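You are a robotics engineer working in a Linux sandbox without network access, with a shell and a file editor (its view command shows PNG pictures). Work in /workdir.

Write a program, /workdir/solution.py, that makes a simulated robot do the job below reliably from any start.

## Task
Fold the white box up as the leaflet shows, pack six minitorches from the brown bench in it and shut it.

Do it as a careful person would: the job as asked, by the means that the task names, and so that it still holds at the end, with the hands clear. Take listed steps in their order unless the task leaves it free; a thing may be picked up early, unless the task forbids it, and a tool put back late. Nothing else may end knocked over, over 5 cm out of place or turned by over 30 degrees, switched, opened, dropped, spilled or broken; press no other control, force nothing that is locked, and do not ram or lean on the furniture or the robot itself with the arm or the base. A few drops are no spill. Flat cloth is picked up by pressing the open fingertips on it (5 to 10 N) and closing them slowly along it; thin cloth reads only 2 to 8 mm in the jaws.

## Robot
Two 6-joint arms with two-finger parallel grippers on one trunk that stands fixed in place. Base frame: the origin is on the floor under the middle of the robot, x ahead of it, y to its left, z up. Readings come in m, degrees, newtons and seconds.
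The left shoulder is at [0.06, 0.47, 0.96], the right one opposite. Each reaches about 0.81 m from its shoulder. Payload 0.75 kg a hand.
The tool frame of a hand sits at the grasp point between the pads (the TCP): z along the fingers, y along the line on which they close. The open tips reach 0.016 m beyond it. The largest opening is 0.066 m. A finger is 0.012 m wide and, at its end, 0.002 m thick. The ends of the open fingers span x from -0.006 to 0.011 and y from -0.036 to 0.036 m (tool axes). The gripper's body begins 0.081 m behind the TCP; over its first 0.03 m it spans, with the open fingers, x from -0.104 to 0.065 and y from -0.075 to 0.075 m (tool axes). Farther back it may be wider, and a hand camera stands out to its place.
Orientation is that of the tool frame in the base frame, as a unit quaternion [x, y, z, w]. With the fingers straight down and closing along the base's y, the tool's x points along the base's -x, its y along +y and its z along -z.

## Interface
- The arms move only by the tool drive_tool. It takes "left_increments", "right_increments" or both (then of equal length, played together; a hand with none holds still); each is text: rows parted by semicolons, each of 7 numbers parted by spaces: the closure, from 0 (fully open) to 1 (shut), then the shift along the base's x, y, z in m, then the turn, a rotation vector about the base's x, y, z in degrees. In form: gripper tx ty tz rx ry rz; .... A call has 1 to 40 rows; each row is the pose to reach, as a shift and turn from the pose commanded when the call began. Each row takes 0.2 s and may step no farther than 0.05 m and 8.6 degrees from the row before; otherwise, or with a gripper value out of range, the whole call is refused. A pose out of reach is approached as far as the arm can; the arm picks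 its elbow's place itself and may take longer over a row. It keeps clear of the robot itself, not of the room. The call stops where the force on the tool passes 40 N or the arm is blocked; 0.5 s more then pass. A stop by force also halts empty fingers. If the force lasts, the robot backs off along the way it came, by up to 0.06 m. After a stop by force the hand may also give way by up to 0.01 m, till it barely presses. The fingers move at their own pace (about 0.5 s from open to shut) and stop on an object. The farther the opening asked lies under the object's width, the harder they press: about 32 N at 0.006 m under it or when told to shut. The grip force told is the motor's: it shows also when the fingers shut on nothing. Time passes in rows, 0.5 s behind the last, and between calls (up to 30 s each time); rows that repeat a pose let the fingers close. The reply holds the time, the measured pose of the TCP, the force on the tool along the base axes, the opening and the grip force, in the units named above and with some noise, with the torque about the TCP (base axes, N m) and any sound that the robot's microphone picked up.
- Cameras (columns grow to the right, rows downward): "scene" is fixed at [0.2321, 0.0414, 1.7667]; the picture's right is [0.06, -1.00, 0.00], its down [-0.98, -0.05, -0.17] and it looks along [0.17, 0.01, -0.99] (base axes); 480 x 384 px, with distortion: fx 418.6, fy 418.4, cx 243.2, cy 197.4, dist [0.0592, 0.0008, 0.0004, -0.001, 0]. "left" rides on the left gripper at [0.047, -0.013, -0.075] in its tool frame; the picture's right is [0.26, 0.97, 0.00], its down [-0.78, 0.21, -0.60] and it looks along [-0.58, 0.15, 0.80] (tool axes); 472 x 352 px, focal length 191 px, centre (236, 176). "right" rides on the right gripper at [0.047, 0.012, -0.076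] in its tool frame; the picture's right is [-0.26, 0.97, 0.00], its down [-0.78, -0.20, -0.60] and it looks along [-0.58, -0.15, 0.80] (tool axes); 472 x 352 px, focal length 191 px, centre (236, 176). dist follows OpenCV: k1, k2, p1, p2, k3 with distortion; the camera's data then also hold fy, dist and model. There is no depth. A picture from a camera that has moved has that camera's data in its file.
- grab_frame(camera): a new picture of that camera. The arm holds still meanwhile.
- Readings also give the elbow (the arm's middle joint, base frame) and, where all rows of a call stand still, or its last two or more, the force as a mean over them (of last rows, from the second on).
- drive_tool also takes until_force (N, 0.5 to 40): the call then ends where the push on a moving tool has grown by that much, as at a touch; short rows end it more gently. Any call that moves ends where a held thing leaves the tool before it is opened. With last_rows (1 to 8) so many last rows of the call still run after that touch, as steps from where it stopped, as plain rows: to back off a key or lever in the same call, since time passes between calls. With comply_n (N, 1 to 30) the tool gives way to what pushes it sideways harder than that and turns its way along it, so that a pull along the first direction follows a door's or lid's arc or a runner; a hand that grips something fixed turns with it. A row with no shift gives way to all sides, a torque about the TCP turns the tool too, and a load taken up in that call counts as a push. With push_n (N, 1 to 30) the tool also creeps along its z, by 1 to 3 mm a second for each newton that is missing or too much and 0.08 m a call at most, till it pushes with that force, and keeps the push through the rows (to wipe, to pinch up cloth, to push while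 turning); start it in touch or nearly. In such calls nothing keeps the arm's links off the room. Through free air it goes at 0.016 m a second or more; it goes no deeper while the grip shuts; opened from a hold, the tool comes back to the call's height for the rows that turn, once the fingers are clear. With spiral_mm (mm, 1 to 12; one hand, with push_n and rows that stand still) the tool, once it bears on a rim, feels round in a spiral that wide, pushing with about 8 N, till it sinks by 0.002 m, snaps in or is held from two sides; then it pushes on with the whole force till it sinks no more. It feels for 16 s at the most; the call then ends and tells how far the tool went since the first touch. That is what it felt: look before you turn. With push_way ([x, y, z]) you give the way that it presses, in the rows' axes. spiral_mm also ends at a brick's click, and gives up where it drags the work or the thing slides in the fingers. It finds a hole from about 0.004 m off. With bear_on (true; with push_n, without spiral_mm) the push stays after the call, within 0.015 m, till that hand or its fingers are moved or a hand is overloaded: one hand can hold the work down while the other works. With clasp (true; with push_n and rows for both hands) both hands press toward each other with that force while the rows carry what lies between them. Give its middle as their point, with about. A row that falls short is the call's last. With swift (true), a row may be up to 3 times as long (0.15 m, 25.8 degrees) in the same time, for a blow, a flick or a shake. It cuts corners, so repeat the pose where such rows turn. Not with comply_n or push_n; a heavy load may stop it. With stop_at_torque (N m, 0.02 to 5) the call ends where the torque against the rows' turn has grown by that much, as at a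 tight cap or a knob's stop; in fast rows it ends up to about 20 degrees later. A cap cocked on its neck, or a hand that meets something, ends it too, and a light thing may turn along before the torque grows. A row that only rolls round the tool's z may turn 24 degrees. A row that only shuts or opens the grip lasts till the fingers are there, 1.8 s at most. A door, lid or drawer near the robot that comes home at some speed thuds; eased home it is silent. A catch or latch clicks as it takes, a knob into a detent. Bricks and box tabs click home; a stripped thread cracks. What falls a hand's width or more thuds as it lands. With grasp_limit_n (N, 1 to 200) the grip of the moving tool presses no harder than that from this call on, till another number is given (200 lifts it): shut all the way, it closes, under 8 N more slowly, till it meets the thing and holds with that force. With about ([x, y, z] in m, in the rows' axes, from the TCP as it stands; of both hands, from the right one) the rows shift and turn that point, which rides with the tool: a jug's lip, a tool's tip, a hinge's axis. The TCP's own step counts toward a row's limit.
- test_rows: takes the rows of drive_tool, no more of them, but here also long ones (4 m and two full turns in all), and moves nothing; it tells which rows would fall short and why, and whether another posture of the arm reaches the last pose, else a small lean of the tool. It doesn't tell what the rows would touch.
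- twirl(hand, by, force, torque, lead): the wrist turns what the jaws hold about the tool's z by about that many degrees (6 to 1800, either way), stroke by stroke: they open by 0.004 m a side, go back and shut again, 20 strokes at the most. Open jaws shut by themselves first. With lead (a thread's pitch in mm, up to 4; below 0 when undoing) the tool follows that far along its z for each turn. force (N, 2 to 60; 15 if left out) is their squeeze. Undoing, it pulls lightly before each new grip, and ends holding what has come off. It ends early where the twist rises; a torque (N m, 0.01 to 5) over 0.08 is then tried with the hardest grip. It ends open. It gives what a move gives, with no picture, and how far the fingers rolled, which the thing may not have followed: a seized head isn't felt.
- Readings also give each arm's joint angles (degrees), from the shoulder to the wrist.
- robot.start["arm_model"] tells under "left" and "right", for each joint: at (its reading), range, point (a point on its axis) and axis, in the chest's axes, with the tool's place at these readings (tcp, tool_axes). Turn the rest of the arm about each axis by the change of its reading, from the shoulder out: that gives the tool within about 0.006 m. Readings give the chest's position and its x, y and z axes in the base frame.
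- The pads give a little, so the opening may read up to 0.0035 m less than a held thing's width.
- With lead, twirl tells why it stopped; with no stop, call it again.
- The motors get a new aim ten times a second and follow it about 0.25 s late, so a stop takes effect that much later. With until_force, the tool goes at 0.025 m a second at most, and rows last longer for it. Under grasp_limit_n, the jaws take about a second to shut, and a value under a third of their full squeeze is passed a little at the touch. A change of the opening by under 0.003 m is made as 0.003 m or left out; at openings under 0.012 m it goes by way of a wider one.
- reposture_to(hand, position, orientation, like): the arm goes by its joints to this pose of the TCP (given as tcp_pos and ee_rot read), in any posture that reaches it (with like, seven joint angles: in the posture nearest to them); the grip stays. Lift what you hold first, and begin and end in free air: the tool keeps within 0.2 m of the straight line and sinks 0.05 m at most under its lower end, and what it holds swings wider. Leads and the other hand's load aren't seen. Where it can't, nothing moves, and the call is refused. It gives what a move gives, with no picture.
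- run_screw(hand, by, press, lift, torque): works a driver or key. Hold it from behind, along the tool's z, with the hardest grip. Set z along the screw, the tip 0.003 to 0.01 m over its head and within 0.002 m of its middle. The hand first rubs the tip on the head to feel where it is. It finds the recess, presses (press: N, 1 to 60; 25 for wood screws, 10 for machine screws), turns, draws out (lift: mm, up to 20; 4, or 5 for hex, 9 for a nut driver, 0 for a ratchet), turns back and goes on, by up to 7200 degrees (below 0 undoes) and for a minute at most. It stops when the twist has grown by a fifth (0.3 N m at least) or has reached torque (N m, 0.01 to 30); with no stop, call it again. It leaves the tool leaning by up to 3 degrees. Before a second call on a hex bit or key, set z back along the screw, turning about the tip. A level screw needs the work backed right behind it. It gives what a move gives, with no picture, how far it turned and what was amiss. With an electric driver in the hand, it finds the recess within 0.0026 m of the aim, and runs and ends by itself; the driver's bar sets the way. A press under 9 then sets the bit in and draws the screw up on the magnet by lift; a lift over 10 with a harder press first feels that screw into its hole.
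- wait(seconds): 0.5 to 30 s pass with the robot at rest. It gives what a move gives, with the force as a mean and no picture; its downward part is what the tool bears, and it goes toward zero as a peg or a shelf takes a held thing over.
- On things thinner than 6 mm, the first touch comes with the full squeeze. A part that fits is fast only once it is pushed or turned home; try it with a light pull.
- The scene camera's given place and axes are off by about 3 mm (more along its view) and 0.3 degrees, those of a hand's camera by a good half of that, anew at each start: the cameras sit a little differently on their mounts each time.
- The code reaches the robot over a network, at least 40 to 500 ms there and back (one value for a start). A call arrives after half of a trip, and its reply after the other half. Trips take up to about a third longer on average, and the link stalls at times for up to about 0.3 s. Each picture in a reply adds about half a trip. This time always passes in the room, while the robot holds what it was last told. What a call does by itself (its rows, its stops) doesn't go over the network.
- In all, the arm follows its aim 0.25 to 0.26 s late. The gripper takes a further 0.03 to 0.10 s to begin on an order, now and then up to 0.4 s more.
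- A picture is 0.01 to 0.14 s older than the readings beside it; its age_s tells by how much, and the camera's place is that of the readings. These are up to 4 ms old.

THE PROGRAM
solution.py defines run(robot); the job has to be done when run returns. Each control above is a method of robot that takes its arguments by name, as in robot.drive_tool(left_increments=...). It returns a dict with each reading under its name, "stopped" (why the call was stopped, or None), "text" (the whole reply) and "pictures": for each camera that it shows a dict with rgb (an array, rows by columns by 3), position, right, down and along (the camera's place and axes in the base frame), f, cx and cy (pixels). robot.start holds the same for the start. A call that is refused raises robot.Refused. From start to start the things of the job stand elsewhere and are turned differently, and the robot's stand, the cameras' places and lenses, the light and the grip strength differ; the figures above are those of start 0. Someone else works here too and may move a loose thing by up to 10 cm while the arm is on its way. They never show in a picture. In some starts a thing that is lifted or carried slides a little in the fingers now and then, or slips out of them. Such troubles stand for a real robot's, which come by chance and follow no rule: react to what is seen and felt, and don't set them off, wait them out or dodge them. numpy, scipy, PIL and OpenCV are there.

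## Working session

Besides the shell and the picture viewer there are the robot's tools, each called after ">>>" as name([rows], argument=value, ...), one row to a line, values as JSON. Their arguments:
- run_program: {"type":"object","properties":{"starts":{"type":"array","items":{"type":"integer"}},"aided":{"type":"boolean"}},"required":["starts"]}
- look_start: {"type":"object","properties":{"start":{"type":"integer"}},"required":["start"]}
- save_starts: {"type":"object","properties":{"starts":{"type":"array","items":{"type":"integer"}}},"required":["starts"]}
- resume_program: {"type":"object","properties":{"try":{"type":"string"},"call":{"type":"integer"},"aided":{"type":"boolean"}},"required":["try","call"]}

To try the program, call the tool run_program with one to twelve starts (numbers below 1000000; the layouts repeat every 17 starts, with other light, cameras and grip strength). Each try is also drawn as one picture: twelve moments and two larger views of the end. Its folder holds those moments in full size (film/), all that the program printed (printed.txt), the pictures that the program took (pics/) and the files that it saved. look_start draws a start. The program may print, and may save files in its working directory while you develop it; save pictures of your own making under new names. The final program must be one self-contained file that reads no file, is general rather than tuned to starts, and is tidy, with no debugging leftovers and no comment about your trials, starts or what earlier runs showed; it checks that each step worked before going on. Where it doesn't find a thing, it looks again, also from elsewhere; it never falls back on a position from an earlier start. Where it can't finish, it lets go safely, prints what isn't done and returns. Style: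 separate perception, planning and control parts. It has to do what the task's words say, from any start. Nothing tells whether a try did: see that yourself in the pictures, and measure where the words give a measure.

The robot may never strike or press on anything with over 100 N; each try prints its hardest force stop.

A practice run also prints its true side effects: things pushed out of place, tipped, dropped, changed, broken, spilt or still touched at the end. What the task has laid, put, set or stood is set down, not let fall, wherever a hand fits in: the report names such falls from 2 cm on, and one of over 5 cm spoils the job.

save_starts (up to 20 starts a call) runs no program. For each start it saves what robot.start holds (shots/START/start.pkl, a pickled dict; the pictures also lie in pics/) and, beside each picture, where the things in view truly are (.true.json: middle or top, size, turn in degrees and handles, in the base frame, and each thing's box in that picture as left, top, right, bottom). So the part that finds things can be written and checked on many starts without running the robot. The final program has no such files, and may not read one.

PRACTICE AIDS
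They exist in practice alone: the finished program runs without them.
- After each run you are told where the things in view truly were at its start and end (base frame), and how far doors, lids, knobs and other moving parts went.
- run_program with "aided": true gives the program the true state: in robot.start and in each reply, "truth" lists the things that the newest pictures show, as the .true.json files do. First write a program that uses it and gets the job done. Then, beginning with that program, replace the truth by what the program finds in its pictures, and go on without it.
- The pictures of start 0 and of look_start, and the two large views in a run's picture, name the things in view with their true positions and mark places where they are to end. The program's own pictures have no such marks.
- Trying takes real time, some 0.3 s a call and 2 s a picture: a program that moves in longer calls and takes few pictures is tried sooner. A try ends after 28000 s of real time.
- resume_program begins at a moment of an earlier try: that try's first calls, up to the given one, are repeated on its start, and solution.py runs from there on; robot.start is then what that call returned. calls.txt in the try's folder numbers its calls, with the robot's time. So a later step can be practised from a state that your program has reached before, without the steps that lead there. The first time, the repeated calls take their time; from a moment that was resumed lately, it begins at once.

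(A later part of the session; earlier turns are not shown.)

```bash
cd /workdir && ls && wc -l src/*.py exp/*.py && cat mk.sh out.sh && cat src/a_geom.py
```

```text
__pycache__
exp
mk.sh
mont.py
out.sh
pics
runs
shots
solution.py
src
start0
v
  310 src/a_geom.py
  307 src/b_see.py
  130 src/c_plan.py
  179 src/d_ctl.py
  123 src/e_job.py
   63 exp/dev.py
   28 exp/e1.py
   20 exp/e2.py
   19 exp/e3.py
   33 exp/e4.py
   25 exp/e5.py
   25 exp/e6.py
   14 exp/e7.py
   12 exp/e8.py
    5 exp/e9.py
   43 exp/fake.py
   27 exp/kin.py
   71 exp/lib0.py
   25 exp/stiff.py
   19 exp/top.py
   22 exp/util.py
 1500 total
#!/bin/sh
# mk.sh exp [run-number mark]
cd /workdir; cat src/[a-f]_*.py exp/dev.py exp/$1.py > solution.py
if [ -n "$2" ]; then f=$(ls runs/$2_*/mark_$3.pkl); echo "STATE='$(base64 -w0 $f)'" >> solution.py; grep "MARK $3 " $(dirname $f)/printed.txt; echo $f; else echo "STATE=None" >> solution.py; fi
python3 -m py_compile solution.py
#!/bin/sh
cat $(ls -d /workdir/runs/*/ | tail -1)printed.txt
import itertools
import re

import cv2
import numpy as np
from scipy.ndimage import map_coordinates
from scipy.spatial import ConvexHull
from scipy.spatial.transform import Rotation

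MM = 0.001
HANDS = ("left", "right")
BENCH = 0.74
UP = np.array([0.0, 0.0, 1.0])


class Trouble(Exception):
    """A step that could not be brought about."""


# ======================================================================================
# Geometry (poses are 4 x 4 matrices, in metres)
# ======================================================================================

def unit(v):
    v = np.asarray(v, float)
    return v / np.linalg.norm(v)


def cross(a, b):
    return np.array([a[1] * b[2] - a[2] * b[1], a[2] * b[0] - a[0] * b[2], a[0] * b[1] - a[1] * b[0]])


def spin(rotvec):
    return cv2.Rodrigues(np.asarray(rotvec, float))[0]


def turn(axis, degrees):
    return spin(unit(axis) * np.radians(degrees))


def rotvec(R):
    return Rotation.from_matrix(R).as_rotvec()


def pose(p=(0, 0, 0), R=None):
    T = np.eye(4)
    T[:3, 3] = p
    if R is not None:
        T[:3, :3] = R
    return T


def inverse(T):
    return pose(-T[:3, :3].T @ T[:3, 3], T[:3, :3].T)


def carry(T, points):
    return np.asarray(points, float) @ T[:3, :3].T + T[:3, 3]


def nudge(six):
    """The pose of a small shift (first three) and turn (last three)."""
    return pose(six[:3], spin(six[3:]))


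def blend(A, B, share):
    R = spin(rotvec(B[:3, :3] @ A[:3, :3].T) * share) @ A[:3, :3]
    return pose(A[:3, 3] + share * (B[:3, 3] - A[:3, 3]), R)


def axes(z, y):
    """Tool axes from the way the fingers point and, roughly, the line they close on."""
    z = unit(z)
    y = unit(np.asarray(y, float) - z * np.dot(y, z))
    return np.column_stack([cross(y, z), y, z])


def angle_between(A, B):
    return np.degrees(np.arccos(np.clip((np.trace(B[:3, :3] @ A[:3, :3].T) - 1) / 2, -1, 1)))


def sin(degrees):
    return np.sin(np.radians(degrees))


def cos(degrees):
    return np.cos(np.radians(degrees))


def wrap(radians):
    return (radians + np.pi) % (2 * np.pi) - np.pi


class Solid:
    """A convex body, kept as its corners and the planes that bound it."""

    def __init__(self, corners):
        self.corners = np.asarray(corners, float)
        self.planes = np.unique(ConvexHull(self.corners).equations.round(7), axis=0)

    def hit(self, origin, rays):
        """How far each ray goes till it enters; infinite where it passes by."""
        slope = rays @ self.planes[:, :3].T
        slope[np.abs(slope) < 1e-9] = 1e-9
        reach = -(self.planes[:, :3] @ origin + self.planes[:, 3]) / slope
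        enter = np.where(slope < 0, reach, -np.inf).max(1)
        leave = np.where(slope > 0, reach, np.inf).min(1)
        return np.where((enter < leave) & (leave > 0), enter, np.inf)

    def distance(self, points):
        """A lower bound of the distance to each point; below zero inside."""
        return (points @ self.planes[:, :3].T + self.planes[:, 3]).max(-1)


# ======================================================================================
# Model of the arms
# ======================================================================================

JOINT_LOW = np.radians([-175, -104, 2, -175, -105, -175])
JOINT_HIGH = np.radians([175, 70, 178, 175, 126, 175])


def _about_y(a):
    c, s = np.cos(a), np.sin(a)
    return np.array([[c, 0, s], [0, 1, 0], [-s, 0, c]])


def _about_z(a):
    c, s = np.cos(a), np.sin(a)
    return np.array([[c, -s, 0], [s, c, 0], [0, 0, 1]])


class Chain:
    """Kinematics of one arm: shoulder, elbow and a spherical wrist."""

    UPPER = np.array([0.0598, 0.0, 0.3])
    FORE, HAND = 0.2996, 0.1997

    def __init__(self, side, start):
        self.sign = -1.0 if side == "left" else 1.0
        self.shoulder = np.array(start["arm_model"][side]["point"][1]) + np.array(start["chest position"])

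    def links(self, q):
        """The tool's pose, the elbow, the wrist and the six joint axes."""
        upper = _about_z(self.sign * q[0]) @ _about_y(q[1])
        fore = upper @ _about_y(q[2])
        pitch = fore @ _about_z(self.sign * q[3]) @ _about_y(q[4])
        elbow = self.shoulder + upper @ self.UPPER
        wrist = elbow + fore[:, 2] * self.FORE
        tool = pose(wrist + pitch[:, 2] * self.HAND, pitch @ _about_z(self.sign * q[5]))
        lines = np.array([self.sign * UP, upper[:, 1], upper[:, 1], self.sign * fore[:, 2], pitch[:, 1],
                          self.sign * pitch[:, 2]])
        return tool, elbow, wrist, lines

    def tool(self, q):
        return self.links(q)[0]

    def jacobian(self, q):
        tool, elbow, wrist, lines = self.links(q)
        pivots = np.array([self.shoulder, self.shoulder, elbow, wrist, wrist, wrist])
        return np.vstack([np.cross(lines, tool[:3, 3] - pivots).T, lines.T])

    def levers(self, q):
        """For each joint, the lever arms of weights at the elbow, the wrist and the tool."""
        tool, elbow, wrist, lines = self.links(q)
        pivots = np.array([self.shoulder, self.shoulder, elbow, wrist, wrist, wrist])
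        out = np.array([-np.cross(lines, p - pivots)[:, 2] for p in (elbow, wrist, tool[:3, 3])]).T
        out[2:, 0] = 0
        return out

    def joints(self, T):
        """Joint angles for a pose, with the elbow up and the wrist bent down; None if too far."""
        w = T[:3, 3] - T[:3, 2] * self.HAND - self.shoulder
        span, upper, offset = np.linalg.norm(w), np.linalg.norm(self.UPPER), np.arctan2(self.UPPER[0], self.UPPER[2])
        if not 0.08 < span < upper + self.FORE - 1e-4:
            return None
        swing = np.arctan2(w[1], w[0])
        lift = np.arctan2(np.hypot(w[0], w[1]), w[2]) - offset
        lift -= np.arccos((upper ** 2 + span ** 2 - self.FORE ** 2) / (2 * upper * span))
        bend = np.pi + offset - np.arccos((upper ** 2 + self.FORE ** 2 - span ** 2) / (2 * upper * self.FORE))
        M = (_about_z(swing) @ _about_y(lift + bend)).T @ T[:3, :3]
        return np.array([self.sign * swing, lift, bend, self.sign * np.arctan2(M[1, 2], M[0, 2]),
                         np.arccos(np.clip(M[2, 2], -1, 1)), self.sign * np.arctan2(M[2, 1], -M[2, 0])])


def joint_room(q):
    """How far joint angles are from their limits and from the stretched arm (radians); below zero if too near."""
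    if q is None:
        return -1.0
    return min((q - JOINT_LOW - 0.05).min(), (JOINT_HIGH - 0.02 - q).min(), q[2] - 0.45)


def read_pose(reply, side):
    return pose(reply[side + "_tcp_pos"], Rotation.from_quat(reply[side + "_ee_rot"]).as_matrix())


def read_joints(chain, reply, side):
    """The joint angles of a reply, sharpened by the finer reading of the tool's pose."""
    q = np.radians(np.delete(reply[side + "_joint angles"], 2))
    tool, read = chain.tool(q), read_pose(reply, side)
    weight = 1 / np.array([0.1 * MM] * 3 + [0.0007] * 3)
    misfit = np.r_[read[:3, 3] - tool[:3, 3], rotvec(read[:3, :3] @ tool[:3, :3].T)] * weight
    J = chain.jacobian(q) * weight[:, None]
    return q + np.linalg.solve(J.T @ J + np.eye(6) / 0.0005 ** 2, J.T @ misfit)


OPEN_GAP = 0.066
FINGER = np.array([(x, y, z) for z, xs, ys in ((16, (-2.6, 7.4), (0.2, 2.2)), (-36, (-21, 19), (5, 23)),
                                               (-55, (-27, 30), (7, 26)), (-81, (-20, 26), (7, 26)))
                   for x in xs for y in ys]) * MM
TIP = np.array([2.4, 0, 16]) * MM


def finger_corners(gap, sign):
    return (FINGER + [0, gap / 2, 0]) * [1, sign, 1]


def _block(xs, ys, zs):
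    return Solid(np.array([(x, y, z) for x in xs for y in ys for z in zs]) * MM)


FINGERS = {sign: Solid(finger_corners(0, sign)) for sign in (1, -1)}
RAIL = _block((-26, 30), (-77, 77), (-112, -79))
MOTOR = _block((-30, 30), (-30, 30), (-215, -112))
BULGE = _block((-106, -30), (-25, 25), (-150, -92))
CAMERA = _block((40, 68), (-28, 28), (-105, -72))
FOREARM = _block((-28, 28), (-28, 28), (-20, 320))


def hand_bodies(tool, gap):
    fingers = [(FINGERS[sign], tool @ pose([0, sign * gap / 2, 0])) for sign in (1, -1)]
    return fingers + [(solid, tool) for solid in (RAIL, MOTOR, BULGE, CAMERA)]


def arm_bodies(chain, q, tool, gap):
    _, elbow, wrist, lines = chain.links(q)
    return hand_bodies(tool, gap) + [(FOREARM, pose(elbow, axes(wrist - elbow, lines[2]))),
                                     (FOREARM, pose(chain.shoulder, axes(elbow - chain.shoulder, lines[2])))]


# ======================================================================================
# Model of the box (its frame: the middle of the floor at bench level, x across the floor's
# long side and away from the robot, y toward the lid)
# ======================================================================================

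CARD = 2.7 * MM


class Panel:
    def __init__(self, parent, hinge, outward, outline):
        self.parent = parent
        self.hinge = np.array([hinge[0] * MM, hinge[1] * MM, CARD / 2])
        self.outward = np.array([*outward, 0.0])
        self.axis = cross(self.outward, UP)
        self.outline = np.array(outline) * MM
        self.solid = Solid([(*p, z) for p in self.outline for z in (0, CARD)])
        points, along = [], []
        for a, b in zip(self.outline, np.roll(self.outline, -1, 0)):
            count = int(np.linalg.norm(b - a) / (4.5 * MM))
            for k in range(count if count > 1 else 0):
                for z in (0, CARD):
                    points.append([*(a + (b - a) * (k + 0.75) / (count + 0.5)), z])
                    along.append([*unit(b - a), 0])
        self.rim, self.rim_along = np.array(points), np.array(along)

    def fold(self, degrees):
        R = turn(self.axis, degrees)
        return pose(self.hinge - R @ self.hinge, R)


def _panels():
    def across(*half):
        return list(half) + [(-x, y) for x, y in half[::-1]]

    panels = {
        "floor": Panel(None, (0, 0), (0, 1), across((101.5, -86.5), (101.5, 86.5))),
        "front": Panel("floor", (0, -86.5), (0, -1), across((102.5, -134.7), (102.5, -86.5))),
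        "ridge": Panel("front", (0, -134.7), (0, -1), across((99, -141.4), (99, -134.7))),
        "inner": Panel("ridge", (0, -141.4), (0, -1), across((96, -189), (99, -141.4))),
        "back": Panel("floor", (0, 86.5), (0, 1), across((101.5, 86.5), (101.5, 134.7))),
        "lid": Panel("back", (0, 134.7), (0, 1), across((97.5, 134.7), (97.5, 298))),
        "flap": Panel("lid", (0, 298), (0, 1), across((92, 298), (80, 336))),
    }
    for name, s in (("near", -1), ("far", 1)):
        def sided(*outline):
            return [(s * x, y) for x, y in outline]

        panels[name + " side"] = Panel("floor", (s * 101.5, 0), (s, 0),
                                       sided((101.5, -83), (149.6, -83), (149.6, 83), (101.5, 83)))
        panels[name + " front ear"] = Panel(name + " side", (0, -83), (0, -1),
                                            sided((104, -83), (148, -83), (148, -124), (138, -144), (104, -144)))
        panels[name + " back ear"] = Panel(name + " side", (0, 83), (0, 1),
                                           sided((104, 83), (147, 83), (147, 119), (138, 137.5), (104, 137.5)))
        panels[name + " wing"] = Panel("lid", (s * 97.3, 0), (s, 0),
                                       sided((97.3, 290.5), (137, 275), (137, 182), (127.5, 163), (114, 147),
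                                             (97.3, 138.5)))
    return panels


PANELS = _panels()
CREASES = [name for name in PANELS if name != "floor"]
SLOTS = [np.array([(s * 38, -81, 1.35), (s * 74, -81, 1.35)]) * MM for s in (-1, 1)]


def unfold(angles, base=np.eye(4)):
    """Where each panel of the flat blank is carried by the given crease angles (degrees)."""
    frames = {"floor": base}
    for name in CREASES:
        frames[name] = frames[PANELS[name].parent] @ PANELS[name].fold(angles.get(name, 0.0))
    return frames
```

```bash
cd /workdir && cat src/b_see.py src/c_plan.py
```

```text
# ======================================================================================
# Perception
# ======================================================================================

def _mount(sign):
    R = np.array([[0.2564 * sign, -0.7755, -0.5769], [0.9666, 0.2057 * sign, 0.153 * sign], [0.0, -0.5968, 0.8023]])
    return pose([0.047, -0.0128 * sign, -0.0752], Rotation.from_matrix(R).as_matrix())


MOUNT = {"left": _mount(1), "right": _mount(-1)}


class View:
    """A picture, with its camera's lens and the place that came with it."""

    def __init__(self, name, data):
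        self.name = name
        self.rgb = np.asarray(data["rgb"], np.float32)
        R = np.column_stack([data["right"], data["down"], data["along"]])
        self.told = pose(data["position"], Rotation.from_matrix(R).as_matrix())
        self.focal = np.array([data["f"], data.get("fy", data["f"])])
        self.centre = np.array([data["cx"], data["cy"]])
        self.dist = np.asarray(data.get("dist", np.zeros(5)), float)

    def _distort(self, xy):
        k1, k2, p1, p2, k3 = self.dist
        x, y = xy[..., 0], xy[..., 1]
        r = x * x + y * y
        s = 1 + r * (k1 + r * (k2 + r * k3))
        return np.stack([x * s + 2 * p1 * x * y + p2 * (r + 2 * x * x),
                         y * s + p1 * (r + 2 * y * y) + 2 * p2 * x * y], -1)

    def pixels(self, camera, points):
        local = carry(inverse(camera), points)
        xy = local[..., :2] / np.maximum(local[..., 2:], 1e-3)
        return (self._distort(np.clip(xy, -3, 3)) if self.dist.any() else xy) * self.focal + self.centre

    def rays(self, camera, pixels):
        seen = (pixels - self.centre) / self.focal
        xy = seen.copy()
        for _ in range(4 if self.dist.any() else 0):
            xy += seen - self._distort(xy)
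        return np.concatenate([xy, np.ones_like(xy[..., :1])], -1) @ camera[:3, :3].T

    def holds(self, pixels, margin=3):
        return ((pixels > margin) & (pixels < np.array(self.rgb.shape[1::-1]) - margin)).all(-1)

    def colours(self, pixels):
        at = [pixels[..., 1] - 0.5, pixels[..., 0] - 0.5]
        return np.stack([map_coordinates(self.rgb[..., c], at, order=1, cval=np.nan) for c in range(3)], -1)

    def steps(self, pixels, normals, radius, level, allowed):
        """Along each normal, the offset of the best fall of a level; NaN where there is none.

        allowed(inner, outer) rates the colours on the two sides of a fall.
        """
        offsets = np.arange(-radius - 2.5, radius + 2.6, 0.5)
        colours = self.colours(pixels[:, None] + normals[:, None] * offsets[:, None])
        values = level(colours)
        fall = (values[:, 3:-7] - values[:, 7:-3]) * allowed(colours[:, :-10], colours[:, 10:])
        fall = np.nan_to_num(fall) * (1 - 0.4 * (offsets[5:-5] / radius) ** 2)
        best = fall.argmax(1)
        rows = np.arange(len(best))
        profile = values[rows[:, None], best[:, None] + np.arange(11)]
        drop = profile[:, :1] - profile[:, -1:]
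        share = np.clip((profile - profile[:, -1:]) / np.where(np.abs(drop) < 1, 1, drop), -0.2, 1.2)
        found = offsets[best] + 0.5 * (share.sum(1) - 0.5)
        good = (fall[rows, best] > 14) & (best > 0) & (best < fall.shape[1] - 1)
        return np.where(good, found, np.nan)


def robust_fit(misfit, x, information, centre, scale, sigma, rounds=4):
    """Gauss-Newton steps on misfits with outliers, under a Gaussian prior; gives x and what the data told."""
    for _ in range(rounds):
        r = misfit(x)
        J = np.column_stack([(misfit(x + 1e-5 * e) - r) / 1e-5 for e in np.eye(len(x))])
        weight = 1 / (1 + (r / scale) ** 2) / sigma ** 2
        told = J.T @ (J * weight[:, None])
        x = x - np.linalg.solve(told + information, J.T @ (weight * r) + information @ (x - centre))
    return x, told


# Edges of an open finger in the tool's frame: the two ends, and a point on the solid side.
FINGER_EDGES = np.array([[[-2.9, 33.55, 15.3], [-25.9, 39.8, -49.65], [4, 37, -20]],
                         [[7.65, 37.9, 14.6], [18.35, 58.4, -36.3], [4, 37, -20]],
                         [[7.9, 41.05, -55.35], [18.4, 41.3, -55.2], [15, 41, -65]],
                         [[12.9, 40.4, -46.5], [18.5, 41.35, -52.45], [25, 40, -45]],
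                         [[1.0, 33.35, 16.9], [5.5, 33.45, 17.1], [3, 33, 0]]]) * MM


def find_mount(view):
    """How a hand's camera truly sits on the tool, from the edges of the open fingers in its picture."""
    shares = np.linspace(0.05, 0.95, 14)[:, None]
    edges = np.concatenate([FINGER_EDGES, FINGER_EDGES * [1, -1, 1]])
    points = np.concatenate([a + shares * (b - a) for a, b, _ in edges])
    information = np.diag(1 / np.array([1.5 * MM] * 3 + [0.0025] * 3) ** 2)
    x = np.zeros(6)
    for radius in (14, 8, 4, 3):
        camera = MOUNT[view.name] @ nudge(x)
        a, b, solid = np.moveaxis(view.pixels(camera, edges), 1, 0)
        normals = (b - a)[:, ::-1] * [1, -1] / np.linalg.norm(b - a, axis=1)[:, None]
        normals = np.repeat(normals * np.sign((normals * (solid - a)).sum(1))[:, None], len(shares), 0)
        pixels = view.pixels(camera, points)
        found = view.steps(pixels, normals, radius, lambda c: c.max(-1),
                           lambda inner, outer: (outer.max(-1) < 70) & (inner.max(-1) > outer.max(-1) + 30))
        good = np.isfinite(found)
        seen = pixels[good] + normals[good] * found[good, None]
        x, _ = robust_fit(
            lambda x: ((view.pixels(MOUNT[view.name] @ nudge(x), points[good]) - seen) * normals[good]).sum(1),
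            x, information, np.zeros(6), radius / 6, 1.0)
    return MOUNT[view.name] @ nudge(x)


def first_hits(bodies, origin, rays):
    """For each ray, the index of the first of the placed solids that it meets (-1: none), and how far off."""
    depths = []
    for solid, frame in bodies:
        depths.append(solid.hit(carry(inverse(frame), origin), rays @ frame[:3, :3]))
    depths = np.array(depths)
    nearest = depths.min(0)
    return np.where(np.isfinite(nearest), depths.argmin(0), -1), nearest


def box_outline(view, camera, frames, screens):
    """Points on the box's rims that show against the background.

    Gives their panels' indices, their places on the flat blank, their pixels and the outward normals there.
    """
    names = list(PANELS)
    owner = np.concatenate([np.full(len(PANELS[n].rim), k) for k, n in enumerate(names)])
    flat = np.concatenate([PANELS[n].rim for n in names])
    points = np.concatenate([carry(frames[n], PANELS[n].rim) for n in names])
    along = np.concatenate([PANELS[n].rim_along @ frames[n][:3, :3].T for n in names])
    pixels = view.pixels(camera, points)
    depth = carry(inverse(camera), points)[:, 2]
    tangents = view.pixels(camera, points + along * MM) - pixels
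    length = np.linalg.norm(tangents, axis=1)
    keep = view.holds(pixels) & (depth > 0.02) & (length > 0.25 * view.focal[0] * MM / np.maximum(depth, 0.02))
    owner, flat, pixels, depth = owner[keep], flat[keep], pixels[keep], depth[keep]
    normals = tangents[keep, ::-1] * [1, -1] / length[keep, None]
    bodies = [(PANELS[n].solid, frames[n]) for n in names] + screens

    def meets(offset):
        return first_hits(bodies, camera[:3, 3], view.rays(camera, pixels + normals * offset))[0]

    normals = normals * np.where(meets(0.05) == owner, -1, 1)[:, None]
    keep = (meets(-0.05) == owner) & (meets(0.05) < 0) & (meets(1.5) < 0) & (meets(3) < 0)
    inner = meets(-2.5)
    keep &= (inner >= 0) & (inner < len(names))
    return owner[keep], flat[keep], pixels[keep], normals[keep]


def card_on_bench(inner, outer):
    """Whether the first colours are those of card and the second those of the brown bench."""
    def warmth(c):
        return (c[..., 0] + 5) / (c[..., 2] + 5)

    return ((warmth(outer) > 1.16 * warmth(inner)) & (inner[..., 2] > 1.4 * outer[..., 2]) & (inner.min(-1) > 75)
            & (outer[..., 1] < 1.15 * outer[..., 0]) & (outer[..., 0] > 45))


class Belief:
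    """One Gaussian estimate of the box's pose and creases, the arms' errors and the scene camera's error."""

    def __init__(self, chains):
        self.chains = chains
        self.mounts = dict(MOUNT)
        spread = {"box": [0.02, 0.02, 0.1], "creases": [1e-4] * len(CREASES),
                  "scene": [3 * MM, 3 * MM, 6 * MM, 0.005, 0.005, 0.005]}
        for side in HANDS:
            spread[side + " stand"] = [4 * MM, 4 * MM, 0.5 * MM]
            spread[side + " joints"] = np.radians([0.7, 0.7, 0.7, 1.5, 2, 3.5])
            spread[side + " flex"] = np.radians([0.4, 0.6, 0.8, 0.8])
            spread[side + " hand"] = [0.5 * MM] * 3 + [0.002] * 3
            spread[side + " local"] = [0.6 * MM] * 3 + [0.002] * 3
        ends = np.cumsum([len(v) for v in spread.values()])
        self.at = {name: np.arange(end - len(v), end) for (name, v), end in zip(spread.items(), ends)}
        self.x = np.zeros(ends[-1])
        self.cov = np.diag(np.concatenate(list(spread.values())) ** 2)
        self.seen_from = {side: None for side in HANDS}

    # ---- what is believed

    def box(self, x=None):
        px, py, yaw = self.x[self.at["box"]] if x is None else x
        return pose([px, py, BENCH], _about_z(yaw))

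    def angles(self):
        return dict(zip(CREASES, np.degrees(self.x[self.at["creases"]])))

    def angle(self, name):
        return self.angles()[name]

    def doubt(self, name):
        k = self.at["creases"][CREASES.index(name)]
        return np.degrees(np.sqrt(self.cov[k, k]))

    def frames(self):
        return unfold(self.angles(), self.box())

    def _hand_errors(self, side, q):
        """How the state bears on the error of a tool's pose, in the tool's own axes."""
        chain = self.chains[side]
        R = chain.tool(q)[:3, :3]
        J = np.kron(np.eye(2), R.T) @ chain.jacobian(q)
        H = np.zeros((6, len(self.x)))
        H[:3, self.at[side + " stand"]] = R.T
        H[:, self.at[side + " joints"]] = J
        H[:, self.at[side + " flex"]] = (J * chain.levers(q).sum(1))[:, 1:5]
        H[:, self.at[side + " hand"]] = np.eye(6)
        H[:, self.at[side + " local"]] = np.eye(6)
        return H

    def tool(self, side, q):
        """Where the tool truly is when the joints read q."""
        return self.chains[side].tool(q) @ nudge(self._hand_errors(side, q) @ self.x)

    def joints(self, side, T):
        """What the joints must read for the tool to be truly at T; None if it is too far."""
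        chain = self.chains[side]
        q = chain.joints(T)
        for _ in range(2):
            if q is not None:
                q = chain.joints(T @ inverse(nudge(self._hand_errors(side, q) @ self.x)))
        return q

    # ---- what changes it

    def _reset(self, k, value, sigma):
        self.cov[k, :] = self.cov[:, k] = 0
        self.x[k], self.cov[k, k] = value, sigma ** 2

    def place_box(self, x, y, yaw, sigma=0.01):
        for k, value, s in zip(self.at["box"], (x, y, yaw), (sigma, sigma, sigma / 0.15)):
            self._reset(k, value, s)

    def loosen_box(self, sigma):
        k = self.at["box"]
        self.cov[k, k] += np.array([sigma, sigma, sigma / 0.12]) ** 2

    def expect(self, name, degrees, sigma):
        self._reset(self.at["creases"][CREASES.index(name)], np.radians(degrees), np.radians(sigma))

    def _camera(self, view, q):
        """The camera's pose as a function of six error terms, and how the state bears on those."""
        if view.name == "scene":
            H = np.zeros((6, len(self.x)))
            H[:, self.at["scene"]] = np.eye(6)
            return (lambda e: view.told @ nudge(e)), H
        read = self.chains[view.name].tool(q[view.name])
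        return (lambda e: read @ nudge(e) @ self.mounts[view.name]), self._hand_errors(view.name, q[view.name])

    def camera(self, view, q):
        place, H = self._camera(view, q)
        return place(H @ self.x)

    def _forget_local(self, side, q):
        if self.seen_from[side] is not None:
            keep = np.exp(-np.abs(q - self.seen_from[side]).sum() / 1.5)
            k = self.at[side + " local"]
            self.x[k] *= keep
            self.cov[k, :] *= keep
            self.cov[:, k] *= keep
            self.cov[k, k] += (1 - keep ** 2) * np.array([0.6 * MM] * 3 + [0.002] * 3) ** 2
        self.seen_from[side] = q

    def screens(self, q, gaps):
        """The solids of both hands and forearms, where they are believed to be."""
        return [body for side in HANDS for body in arm_bodies(self.chains[side], q[side], self.tool(side, q[side]), gaps[side])]

    def observe(self, view, q, gaps, radii=(10, 6, 3, 3)):
        """Fit the box's outline in a picture and learn from it; gives the share of the outline that was found."""
        if view.name != "scene":
            self._forget_local(view.name, q[view.name])
        place, H = self._camera(view, q)
        loose = [k for k, name in enumerate(CREASES) if self.doubt(name) > 0.02]
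        H = np.vstack([H, np.eye(len(self.x))[np.r_[self.at["box"], self.at["creases"][loose]]]])
        centre, spread = H @ self.x, H @ self.cov @ H.T
        information = np.linalg.inv(spread)
        screens = [b for b in self.screens(q, gaps) if b[0].distance(carry(inverse(b[1]), place(centre[:6])[:3, 3])) > 0]
        angles = self.angles()

        def frames_at(z):
            return unfold({**angles, **{CREASES[k]: np.degrees(a) for k, a in zip(loose, z[9:])}}, self.box(z[6:9]))

        z = centre.copy()
        for radius in radii:
            owner, flat, pixels, normals = box_outline(view, place(z[:6]), frames_at(z), screens)
            found = view.steps(pixels, normals, radius, lambda c: c[..., 2], card_on_bench)
            good = np.isfinite(found)
            if good.sum() < 12:
                return 0.0
            owner, flat, normals, seen = owner[good], flat[good], normals[good], (pixels + normals * found[:, None])[good]

            def misfit(z):
                T = np.array(list(frames_at(z).values()))[owner]
                points = np.einsum("nij,nj->ni", T[:, :3, :3], flat) + T[:, :3, 3]
                return ((view.pixels(place(z[:6]), points) - seen) * normals).sum(1)

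            z, told = robust_fit(misfit, z, information, centre, radius / 6, 1.0, rounds=3)
        gain = self.cov @ H.T @ information
        self.x = self.x + gain @ (z - centre)
        self.cov = self.cov - gain @ (spread - np.linalg.inv(told + information)) @ gain.T
        self.cov = (self.cov + self.cov.T) / 2
        return float((np.abs(misfit(z)) < 0.8).sum() / len(good))


# ======================================================================================
# Planning (places are given in millimetres, in a frame that is named with them)
# ======================================================================================

NO_PUSH = np.zeros(3)
DOWN = -UP
SWING = 0
TOP = CARD / MM


class Station:
    """A pose of the tool on its way, with the opening and the push (a force at a point of the tool) wanted there.

    That point goes there in a straight line, by step metres a row; with step SWING the arm goes by its joints.
    """

    def __init__(self, T, gap=None, push=NO_PUSH, point=TIP, step=0.03, dwell=0):
        self.T, self.gap, self.push, self.point, self.step, self.dwell = T, gap, push, point, step, dwell


def station(frame, spot, R, point=TIP / MM, gap=None, push=NO_PUSH, step=30, dwell=0):
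    """The station that has a point of the tool at a spot, with the tool's axes R."""
    point = np.asarray(point, float) * MM
    return Station(frame @ pose(np.asarray(spot, float) * MM - R @ point, R), None if gap is None else gap * MM,
                   frame[:3, :3] @ np.asarray(push, float), point, step * MM, dwell)


def raised(T, millimetres, gap=None, step=30):
    return Station(pose(UP * millimetres * MM) @ T, None if gap is None else gap * MM, step=step * MM)


def hand_axes(heading, lean=0.0, tilt=0.0, flip=1):
    """Tool axes with the fingers down and closing along a heading (degrees from x).

    The fingertips then swing toward that heading by lean, and to its left by tilt; flip turns the tool half round.
    """
    R = axes([sin(lean) * cos(tilt), sin(tilt), -cos(lean) * cos(tilt)], flip * np.array([cos(lean), 0, sin(lean)]))
    return turn(UP, heading) @ R


def low_corner(R):
    """The x, in the tool's frame, of the lower end of a fingertip."""
    return np.interp(R[2, 0], [-0.05, 0.05], [7.4, -2.6])


def edge_points(corners, spacing):
    """Points along all lines between the corners of a small convex body."""
    return np.concatenate([np.linspace(a, b, int(np.linalg.norm(b - a) / spacing) + 2)
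                           for a, b in itertools.combinations(corners, 2)])


def rim_points(frames, but=()):
    return np.concatenate([carry(frames[name], PANELS[name].rim[::3]) for name in PANELS if name not in but])


def body_points(bodies):
    return np.concatenate([carry(frame, edge_points(solid.corners, 0.03)) for solid, frame in bodies])


def clearance(bodies, points):
    """The least distance of placed solids from the bench and from the given points."""
    least = min(carry(frame, solid.corners)[:, 2].min() for solid, frame in bodies) - BENCH
    return min([least] + [solid.distance(carry(inverse(frame), points)).min() for solid, frame in bodies])


def choose(belief, side, options, stations_of, points, cost=lambda option: 0.0):
    """The option whose stations leave the most room to the joints, and to the hand's body among the points."""
    def worth(option):
        joints, room = 0.25, 0.03
        last = None
        for s in stations_of(option):
            q = belief.chains[side].joints(s.T)
            joints = min(joints, joint_room(q))
            if joints < 0.02 or (last is not None and abs(q[5] - last[5]) > np.pi):
                return -np.inf
            last = q
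            room = min(room, clearance(hand_bodies(s.T, 0)[2:], points))
        return joints / 0.25 + 2 * room / 0.03 - cost(option) if room > 2 * MM else -np.inf

    worths = [worth(option) for option in options]
    if max(worths) == -np.inf:
        raise Trouble("the %s hand finds no way to its work" % side)
    return options[int(np.argmax(worths))]


class Lever:
    """Raises a flat panel with one hand: a fingertip stands by the crease, the other pad takes the free edge."""

    INSET = 5.0
    STROKE = 52.0

    def __init__(self, name, width, along, tilt, flip):
        panel = PANELS[name]
        self.width, self.tilt, self.flip = width, tilt, flip
        across = np.abs(panel.axis) * along * MM
        self.local = pose(panel.hinge * [1, 1, 0] + across, turn(UP, np.degrees(np.arctan2(*panel.outward[1::-1]))))

    def at(self, box, lean, span, press=0.0, height=0.0, inset=INSET, gap=None, **pace):
        """The pivot finger's tip by the crease, the other finger span away, the hand leaning inward."""
        R = hand_axes(0, lean, self.tilt, self.flip)
        return station(box @ self.local, (-inset - 2, 0, TOP + height), R, (low_corner(R), -self.flip * (span / 2 + 2.2), 16),
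                       span if gap is None else gap, DOWN * press, **pace)

    def span(self, degrees):
        return self.INSET + self.width * cos(degrees) - 1

    def level(self):
        """The lean at which the outer finger touches the bench while the pivot finger stands on the card."""
        return -np.degrees(np.arcsin(2.5 / self.span(0)))

    def extremes(self, box):
        return [self.at(box, self.level(), self.span(0) + 5, height=70), self.at(box, self.level(), self.span(0) + 5),
                self.at(box, self.STROKE, self.span(0)), self.at(box, 0, 3), self.at(box, 33, 3)]


FINGER_SKIN = edge_points(finger_corners(0, 1)[:8], 3 * MM)


def against(frames, name, spot, R, gap, fingers=(1, -1), press=0.0, **more):
    """The station at which the fingers, with their tips over a spot of the flat panel, bear on its outer face."""
    panel, frame = PANELS[name], frames[name]
    skin = np.concatenate([(FINGER_SKIN + [0, gap * MM / 2, 0]) * [1, sign, 1] for sign in fingers])
    point = TIP + [0, np.mean(fingers) * (gap / 2 + 1.2) * MM, 0]
    R = frame[:3, :3].T @ frames["floor"][:3, :3] @ R
    local = (skin - point) @ R.T + np.r_[spot, 0] * MM
    over = panel.solid.distance(local * [1, 1, 0] + [0, 0, CARD / 2]) < 0
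    depth = local[over, 2].max() / MM
    return station(frame, (*spot, press - depth), R, point / MM, gap, **more)
```

```bash
cd /workdir && cat src/d_ctl.py src/e_job.py
```

```text
# ======================================================================================
# Control
# ======================================================================================

STIFFNESS = np.array([75.0, 230.0, 225.0, 60.0, 58.0, 20.0])
LEAST_GAP_CHANGE = 3.2 * MM


def servo_lag(chain, q):
    """By how much each joint's command must lead it: against its weight, and against its friction."""
    lever = chain.levers(q)
    sag = [0, 0.04 + lever[1] @ [0.22, -1.69, -1.18], -0.42, -2.2 * lever[3, 2], 0.05 - 1.8 * lever[4, 2], 0.05]
    rub = [0.22, 0.16 + 0.48 * abs(lever[1].sum()), 0.2 + 0.38 * abs(lever[2].sum()), 0.12, 0.1, 0.28]
    return np.radians(sag), np.radians(rub)


class Arm:
    """What has been asked of one arm: the joint readings wanted, and the command that should bring them."""

    def __init__(self, side, start):
        self.side = side
        self.chain = Chain(side, start)
        self.q = read_joints(self.chain, start, side)
        self.gap = start[side + "_finger_gap"]
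        self.asked_gap = OPEN_GAP
        self.restart(self.chain.tool(self.q))

    def restart(self, command):
        self.command = command
        self.goal = self.q.copy()
        self.push, self.strain, self.slide, self.trim = NO_PUSH, np.zeros(6), np.zeros(6), np.zeros(6)

    def lead(self, q, push, point):
        """The pose to command next, so that the joints come to read q while a point of the tool pushes."""
        strain = self.chain.jacobian(q).T @ np.r_[push, cross(self.chain.tool(q)[:3, :3] @ point, push)] / STIFFNESS
        self.slide = np.clip(self.slide + (q - self.goal + strain - self.strain) / np.radians(0.04), -1, 1)
        self.trim *= np.exp(-np.abs(q - self.goal).sum() / 0.3)
        self.goal, self.push, self.strain = q, push, strain
        sag, rub = servo_lag(self.chain, q)
        return self.chain.tool(q + strain + sag + rub * self.slide + self.trim)

    def correct(self):
        """Lean the command against the error that is left."""
        error = self.goal - self.q
        off = np.abs(error) > np.radians([0.06, 0.06, 0.08, 0.15, 0.15, 0.4])
        back = off & (np.sign(error) != np.sign(self.slide))
        self.trim += np.where(back, 0.6, 0.9) * error * off
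        self.slide = np.where(back, 0.7 * np.sign(error), self.slide)

    def spell(self, rows, final):
        """The text of drive_tool for rows of (joint readings, gap, push, its point)."""
        origin, lines = self.command, []
        for q, gap, push, point in rows:
            if abs(gap - self.asked_gap) > LEAST_GAP_CHANGE or gap == final:
                self.asked_gap = gap
            self.command = self.lead(q, push, point)
            row = [1 - np.clip(self.asked_gap / OPEN_GAP, 0, 1), *(self.command[:3, 3] - origin[:3, 3]),
                   *np.degrees(rotvec(self.command[:3, :3] @ origin[:3, :3].T))]
            lines.append(" ".join("%.6f" % v for v in row))
        return ";".join(lines)


class Rig:
    """The robot with its belief: moves in true poses and takes pictures."""

    def __init__(self, robot):
        self.robot = robot
        self.reply = robot.start
        self.arms = {side: Arm(side, robot.start) for side in HANDS}
        self.belief = Belief({side: arm.chain for side, arm in self.arms.items()})
        self.lost_hold = False

    def _take(self, reply):
        self.reply = reply
        for side, arm in self.arms.items():
            arm.q = read_joints(arm.chain, reply, side)
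            arm.gap = reply[side + "_finger_gap"]

    def q(self):
        return {side: arm.q for side, arm in self.arms.items()}

    def gaps(self):
        return {side: arm.gap for side, arm in self.arms.items()}

    def squeeze(self, side):
        return self.reply[side + "_grasp_force"]

    def tool(self, side):
        return self.belief.tool(side, self.arms[side].q)

    def aimed(self, side):
        return self.belief.tool(side, self.arms[side].goal)

    def error(self, side):
        return carry(self.tool(side), TIP) - carry(self.aimed(side), TIP)

    def wait(self, seconds):
        self._take(self.robot.wait(seconds=seconds))

    def picture(self, camera):
        return View(camera, self.robot.grab_frame(camera=camera)["pictures"][camera])

    def look(self, camera, **how):
        return self.belief.observe(self.picture(camera), self.q(), self.gaps(), **how)

    def anchor(self, side, T):
        """Go by the joints to a read pose, which makes the arm's command known."""
        self._take(self.robot.reposture_to(hand=side, position=T[:3, 3].tolist(),
                                           orientation=Rotation.from_matrix(T[:3, :3]).as_quat().tolist()))
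        self.arms[side].restart(T)

    def solve(self, side, T):
        q = self.belief.joints(side, T)
        if joint_room(q) < 0:
            raise Trouble("the %s hand cannot reach %s" % (side, np.round(T[:3, 3], 3)))
        return q

    def _swing(self, side, q, end):
        """Joint readings along a straight line in joint space, easing into its end."""
        path = [self.arms[side].chain.tool(q + (end - q) * share) for share in np.linspace(0, 1, 13)]
        pace = max(max(np.linalg.norm(B[:3, 3] - A[:3, 3]) / 0.036, angle_between(A, B) / 6.8) for A, B in zip(path, path[1:]))
        count = int(np.ceil(12 * pace + 1e-3))
        return [q + (end - q) * share for share in np.r_[np.arange(1, count) / count, 1 - 0.3 / count, 1]]

    def _line(self, side, last, station, gap):
        """Joint readings that lead the station's point of the tool to it in a straight line."""
        A, B = last.T @ pose(station.point), station.T @ pose(station.point)
        count = int(np.ceil(max(np.linalg.norm(B[:3, 3] - A[:3, 3]) / station.step, angle_between(A, B) / 6.5,
                                np.linalg.norm(station.push - last.push) / 7, abs(gap - last.gap) / 0.013, 1e-3)))
        return [self.solve(side, blend(A, B, k / count) @ pose(-station.point)) for k in range(1, count + 1)]

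    def track(self, side, stations):
        arm = self.arms[side]
        last, q, rows = Station(self.aimed(side), arm.asked_gap, arm.push), arm.goal, []
        for station in stations:
            gap = last.gap if station.gap is None else station.gap
            path = self._line(side, last, station, gap) if station.step else self._swing(side, q, self.solve(side, station.T))
            for k, q in enumerate(path + path[-1:] * station.dwell, 1):
                left = max(1 - k / len(path), 0)
                rows.append((q, gap + (last.gap - gap) * left, station.push + (last.push - station.push) * left, station.point))
            last = Station(station.T, gap, station.push)
        return rows

    def play(self, tracks, **options):
        """Run rows for one hand or for both; a call that ends as a held thing leaves is taken up again."""
        count = max(len(rows) for rows in tracks.values())
        tracks = {side: rows + rows[-1:] * (count - len(rows)) for side, rows in tracks.items()}
        first, self.lost_hold = 0, False
        while first < count:
            last = min(first + 40, count)
            texts = {side + "_increments": self.arms[side].spell(rows[first:last], rows[-1][1]) for side, rows in tracks.items()}
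            self._take(self.robot.drive_tool(**texts, **options))
            stop = self.reply["stopped"] or ""
            if stop or "out of reach" in self.reply["text"]:
                for side in tracks:
                    self.arms[side].restart(read_pose(self.reply, side))
                if "left the tool" not in stop:
                    raise Trouble("a move was cut short (%s)" % (stop or "out of reach"))
                self.lost_hold = True
                last = first + int(re.search(r"row (\d+)", stop).group(1)) - 1
            first = last

    def move(self, left=None, right=None, **options):
        self.play({side: self.track(side, way) for side, way in zip(HANDS, (left, right)) if way}, **options)

    def go(self, side, *stations, **options):
        self.move(**{side: stations}, **options)

    def settle(self, *sides, within=1.0 * MM, tries=2):
        """In free air, bring the fingertips to where they are aimed."""
        for _ in range(tries):
            off = [side for side in sides if np.linalg.norm(self.error(side)) > within]
            if not off:
                return
            for side in off:
                self.arms[side].correct()
            self.play({side: [(self.arms[side].goal, self.arms[side].asked_gap, NO_PUSH, TIP)] for side in off})


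# ======================================================================================
# The job
# ======================================================================================

PARK = {side: pose([0.26, 0.52 * sign, 1.05], axes(DOWN, [0, 1, 0])) for side, sign in zip(HANDS, (1, -1))}
WORK_X = 0.365
SET = 67.0
LEVERS = {"near side": (48.1, (-30, 0, 30, 55)), "far side": (48.1, (0, 30, 55)), "ridge": (54.3, (-20, 0)),
          "flap": (38.0, (0,)), "near wing": (39.7, (205, 230)), "far wing": (39.7, (205, 230))}


class Job:
    def __init__(self, robot):
        self.rig = Rig(robot)
        self.belief = self.rig.belief

    def box(self):
        return self.belief.box()

    def obstacles(self, side, but=()):
        other = HANDS[1 - HANDS.index(side)]
        arm = self.rig.arms[other]
        return np.concatenate([rim_points(self.belief.frames(), but),
                               body_points(arm_bodies(arm.chain, arm.q, self.rig.tool(other), arm.gap)[:7])])

    def plan_lever(self, name):
        width, places = LEVERS[name]
        levers = [Lever(name, width, *option) for option in itertools.product(places, (0, -12, 12, -24, 24), (1, -1))]
        return choose(self.belief, "left", levers, lambda lever: lever.extremes(self.box()), self.obstacles("left"),
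                      lambda lever: abs(lever.tilt) / 30)

    def pry(self, name, lever, strokes):
        """Work a flat panel up stroke by stroke; gives the angle at which it stays, roughly."""
        rig, level = self.rig, lever.level()
        wide = min(lever.span(0) + 5.5, 66)
        rig.go("left", lever.at(self.box(), level, wide, height=75, step=SWING))
        self.look("left")
        rig.go("left", lever.at(self.box(), level, wide, height=14), lever.at(self.box(), level, wide, height=4, step=5))
        rig.settle("left")
        box, rest = self.box(), 0.0
        for _ in range(strokes):
            span = lever.span(rest)
            rig.go("left", lever.at(box, level, wide, 22, step=3),
                   lever.at(box, level, span, 22, gap=span - 7, dwell=3), grasp_limit_n=9)
            self.tell("pinched")
            rig.go("left", lever.at(box, 20, span, 14, gap=span - 7), lever.at(box, lever.STROKE, span - 1, 9, gap=span - 7, dwell=4))
            self.tell("stroke")
            held = not rig.lost_hold and rig.squeeze("left") > 4
            rest = 0.55 * (rest + 1.1 * lever.STROKE - 8) if held else max(rest, 4)
            rig.go("left", lever.at(box, lever.STROKE - 8, min(span + 12, 66), 6), lever.at(box, level, wide, 6))
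            self.tell("upright")
            if rest > 33:
                break
        return rest

    def crease(self, name):
        """Fold a flat panel up and past upright, so that it stays up; ends holding it upright."""
        rig, lever = self.rig, self.plan_lever(name)
        rest = self.pry(name, lever, 4)
        box = self.box()
        rig.go("left", lever.at(box, 0, lever.span(rest), 10), lever.at(box, 0, 8, 10, inset=2), grasp_limit_n=200)
        rig.go("left", lever.at(box, 0, 3, 6, inset=1.5, gap=0, dwell=2), lever.at(box, 34, 3, 4, 0.5, 2, gap=0, dwell=16))
        self.tell("overbent")
        self.belief.expect(name, SET, 4)
        return lever

    def let_go(self, lever):
        box = self.box()
        self.rig.go("left", lever.at(box, 0, 3, 0, 0.5, 1.5, gap=0), lever.at(box, 0, 12, 0, 3, 2), lever.at(box, 0, 34, 0, 6, 2),
                    lever.at(box, 0, 40, 0, 25, 4), lever.at(box, 0, 40, 0, 80, 4))
        self.belief.loosen_box(3 * MM)
        self.tell("let go")

    def fold_sides(self, y):
        lever = self.crease("near side")
        start, goal = self.box(), pose([WORK_X, y, BENCH])
        self.rig.go("left", lever.at(start, 0, 3, 0, 0.5, 1.5, gap=0), lever.at(start, 0, 3, 0, 3, 1.5, gap=0),
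                    lever.at(goal, 0, 3, 0, 3, 1.5, gap=0, step=15), lever.at(goal, 0, 3, 0, 0.5, 1.5, gap=0, dwell=1))
        self.belief.place_box(WORK_X, y, 0, 5 * MM)
        self.let_go(lever)
        self.look("scene")
        self.let_go(self.crease("far side"))

    def hold_down(self, side, spot, options, force, points):
        """Plan how shut fingers press on the card; gives the stations down to it."""
        def way(option):
            R = hand_axes(*option)
            drop = -((np.vstack([finger_corners(0, sign) for sign in (1, -1)]) - TIP) @ R.T)[:, 2].min() / MM
            return [station(self.box(), (*spot, TOP + drop + height), R, gap=0, push=DOWN * press, step=step)
                    for height, press, step in ((80, 0, SWING), (12, 0, 30), (0, 0, 5), (0, force, 5))]

        return way(choose(self.belief, side, options, way, points))

    def ear_way(self, name, R):
        angles = self.belief.angles()
        outline = PANELS[name].outline / MM
        spot = np.sign(outline[0]) * [134, 83 + 32]
        way = []
        for degrees, press in ((0, -8), (10, 0), (35, 0), (60, 0), (85, 0), (105, 0), (120, 1), (100, 0), (66, -5)):
            frames = unfold({**angles, name: degrees}, self.box())
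            way.append(against(frames, name, spot, R, 0, press=press, step=12, dwell=12 * (degrees == 120)))
        return [raised(way[0].T, 55, 0, SWING), raised(way[0].T, 25)] + way + [raised(way[-1].T, 45)]

    def fold_ears(self):
        rig = self.rig
        points = self.obstacles("right")
        rig.go("right", *self.hold_down("right", (-10, -165), [(0, -10, t, f) for t in (30,) for f in (1, -1)], 12, points))
        self.tell("held")
        self.belief.loosen_box(2 * MM)
        self.look("scene")
        for name in ("far back ear", "far front ear", "near front ear", "near back ear"):
            options = [hand_axes(0, lean, tilt, flip) for lean in (0, 15) for tilt in (0, -15, -28) for flip in (1, -1)]
            R = choose(self.belief, "left", options, lambda R: self.ear_way(name, R)[::3], self.obstacles("left"),
                       lambda R: 1 + R[2, 2])
            way = self.ear_way(name, R)
            rig.go("left", *way[:9])
            self.tell("bent " + name)
            rig.go("left", *way[9:])
            self.tell("free")
            self.belief.expect(name, SET, 6)
        rig.go("right", raised(rig.aimed("right"), 0), raised(rig.aimed("right"), 90))
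```

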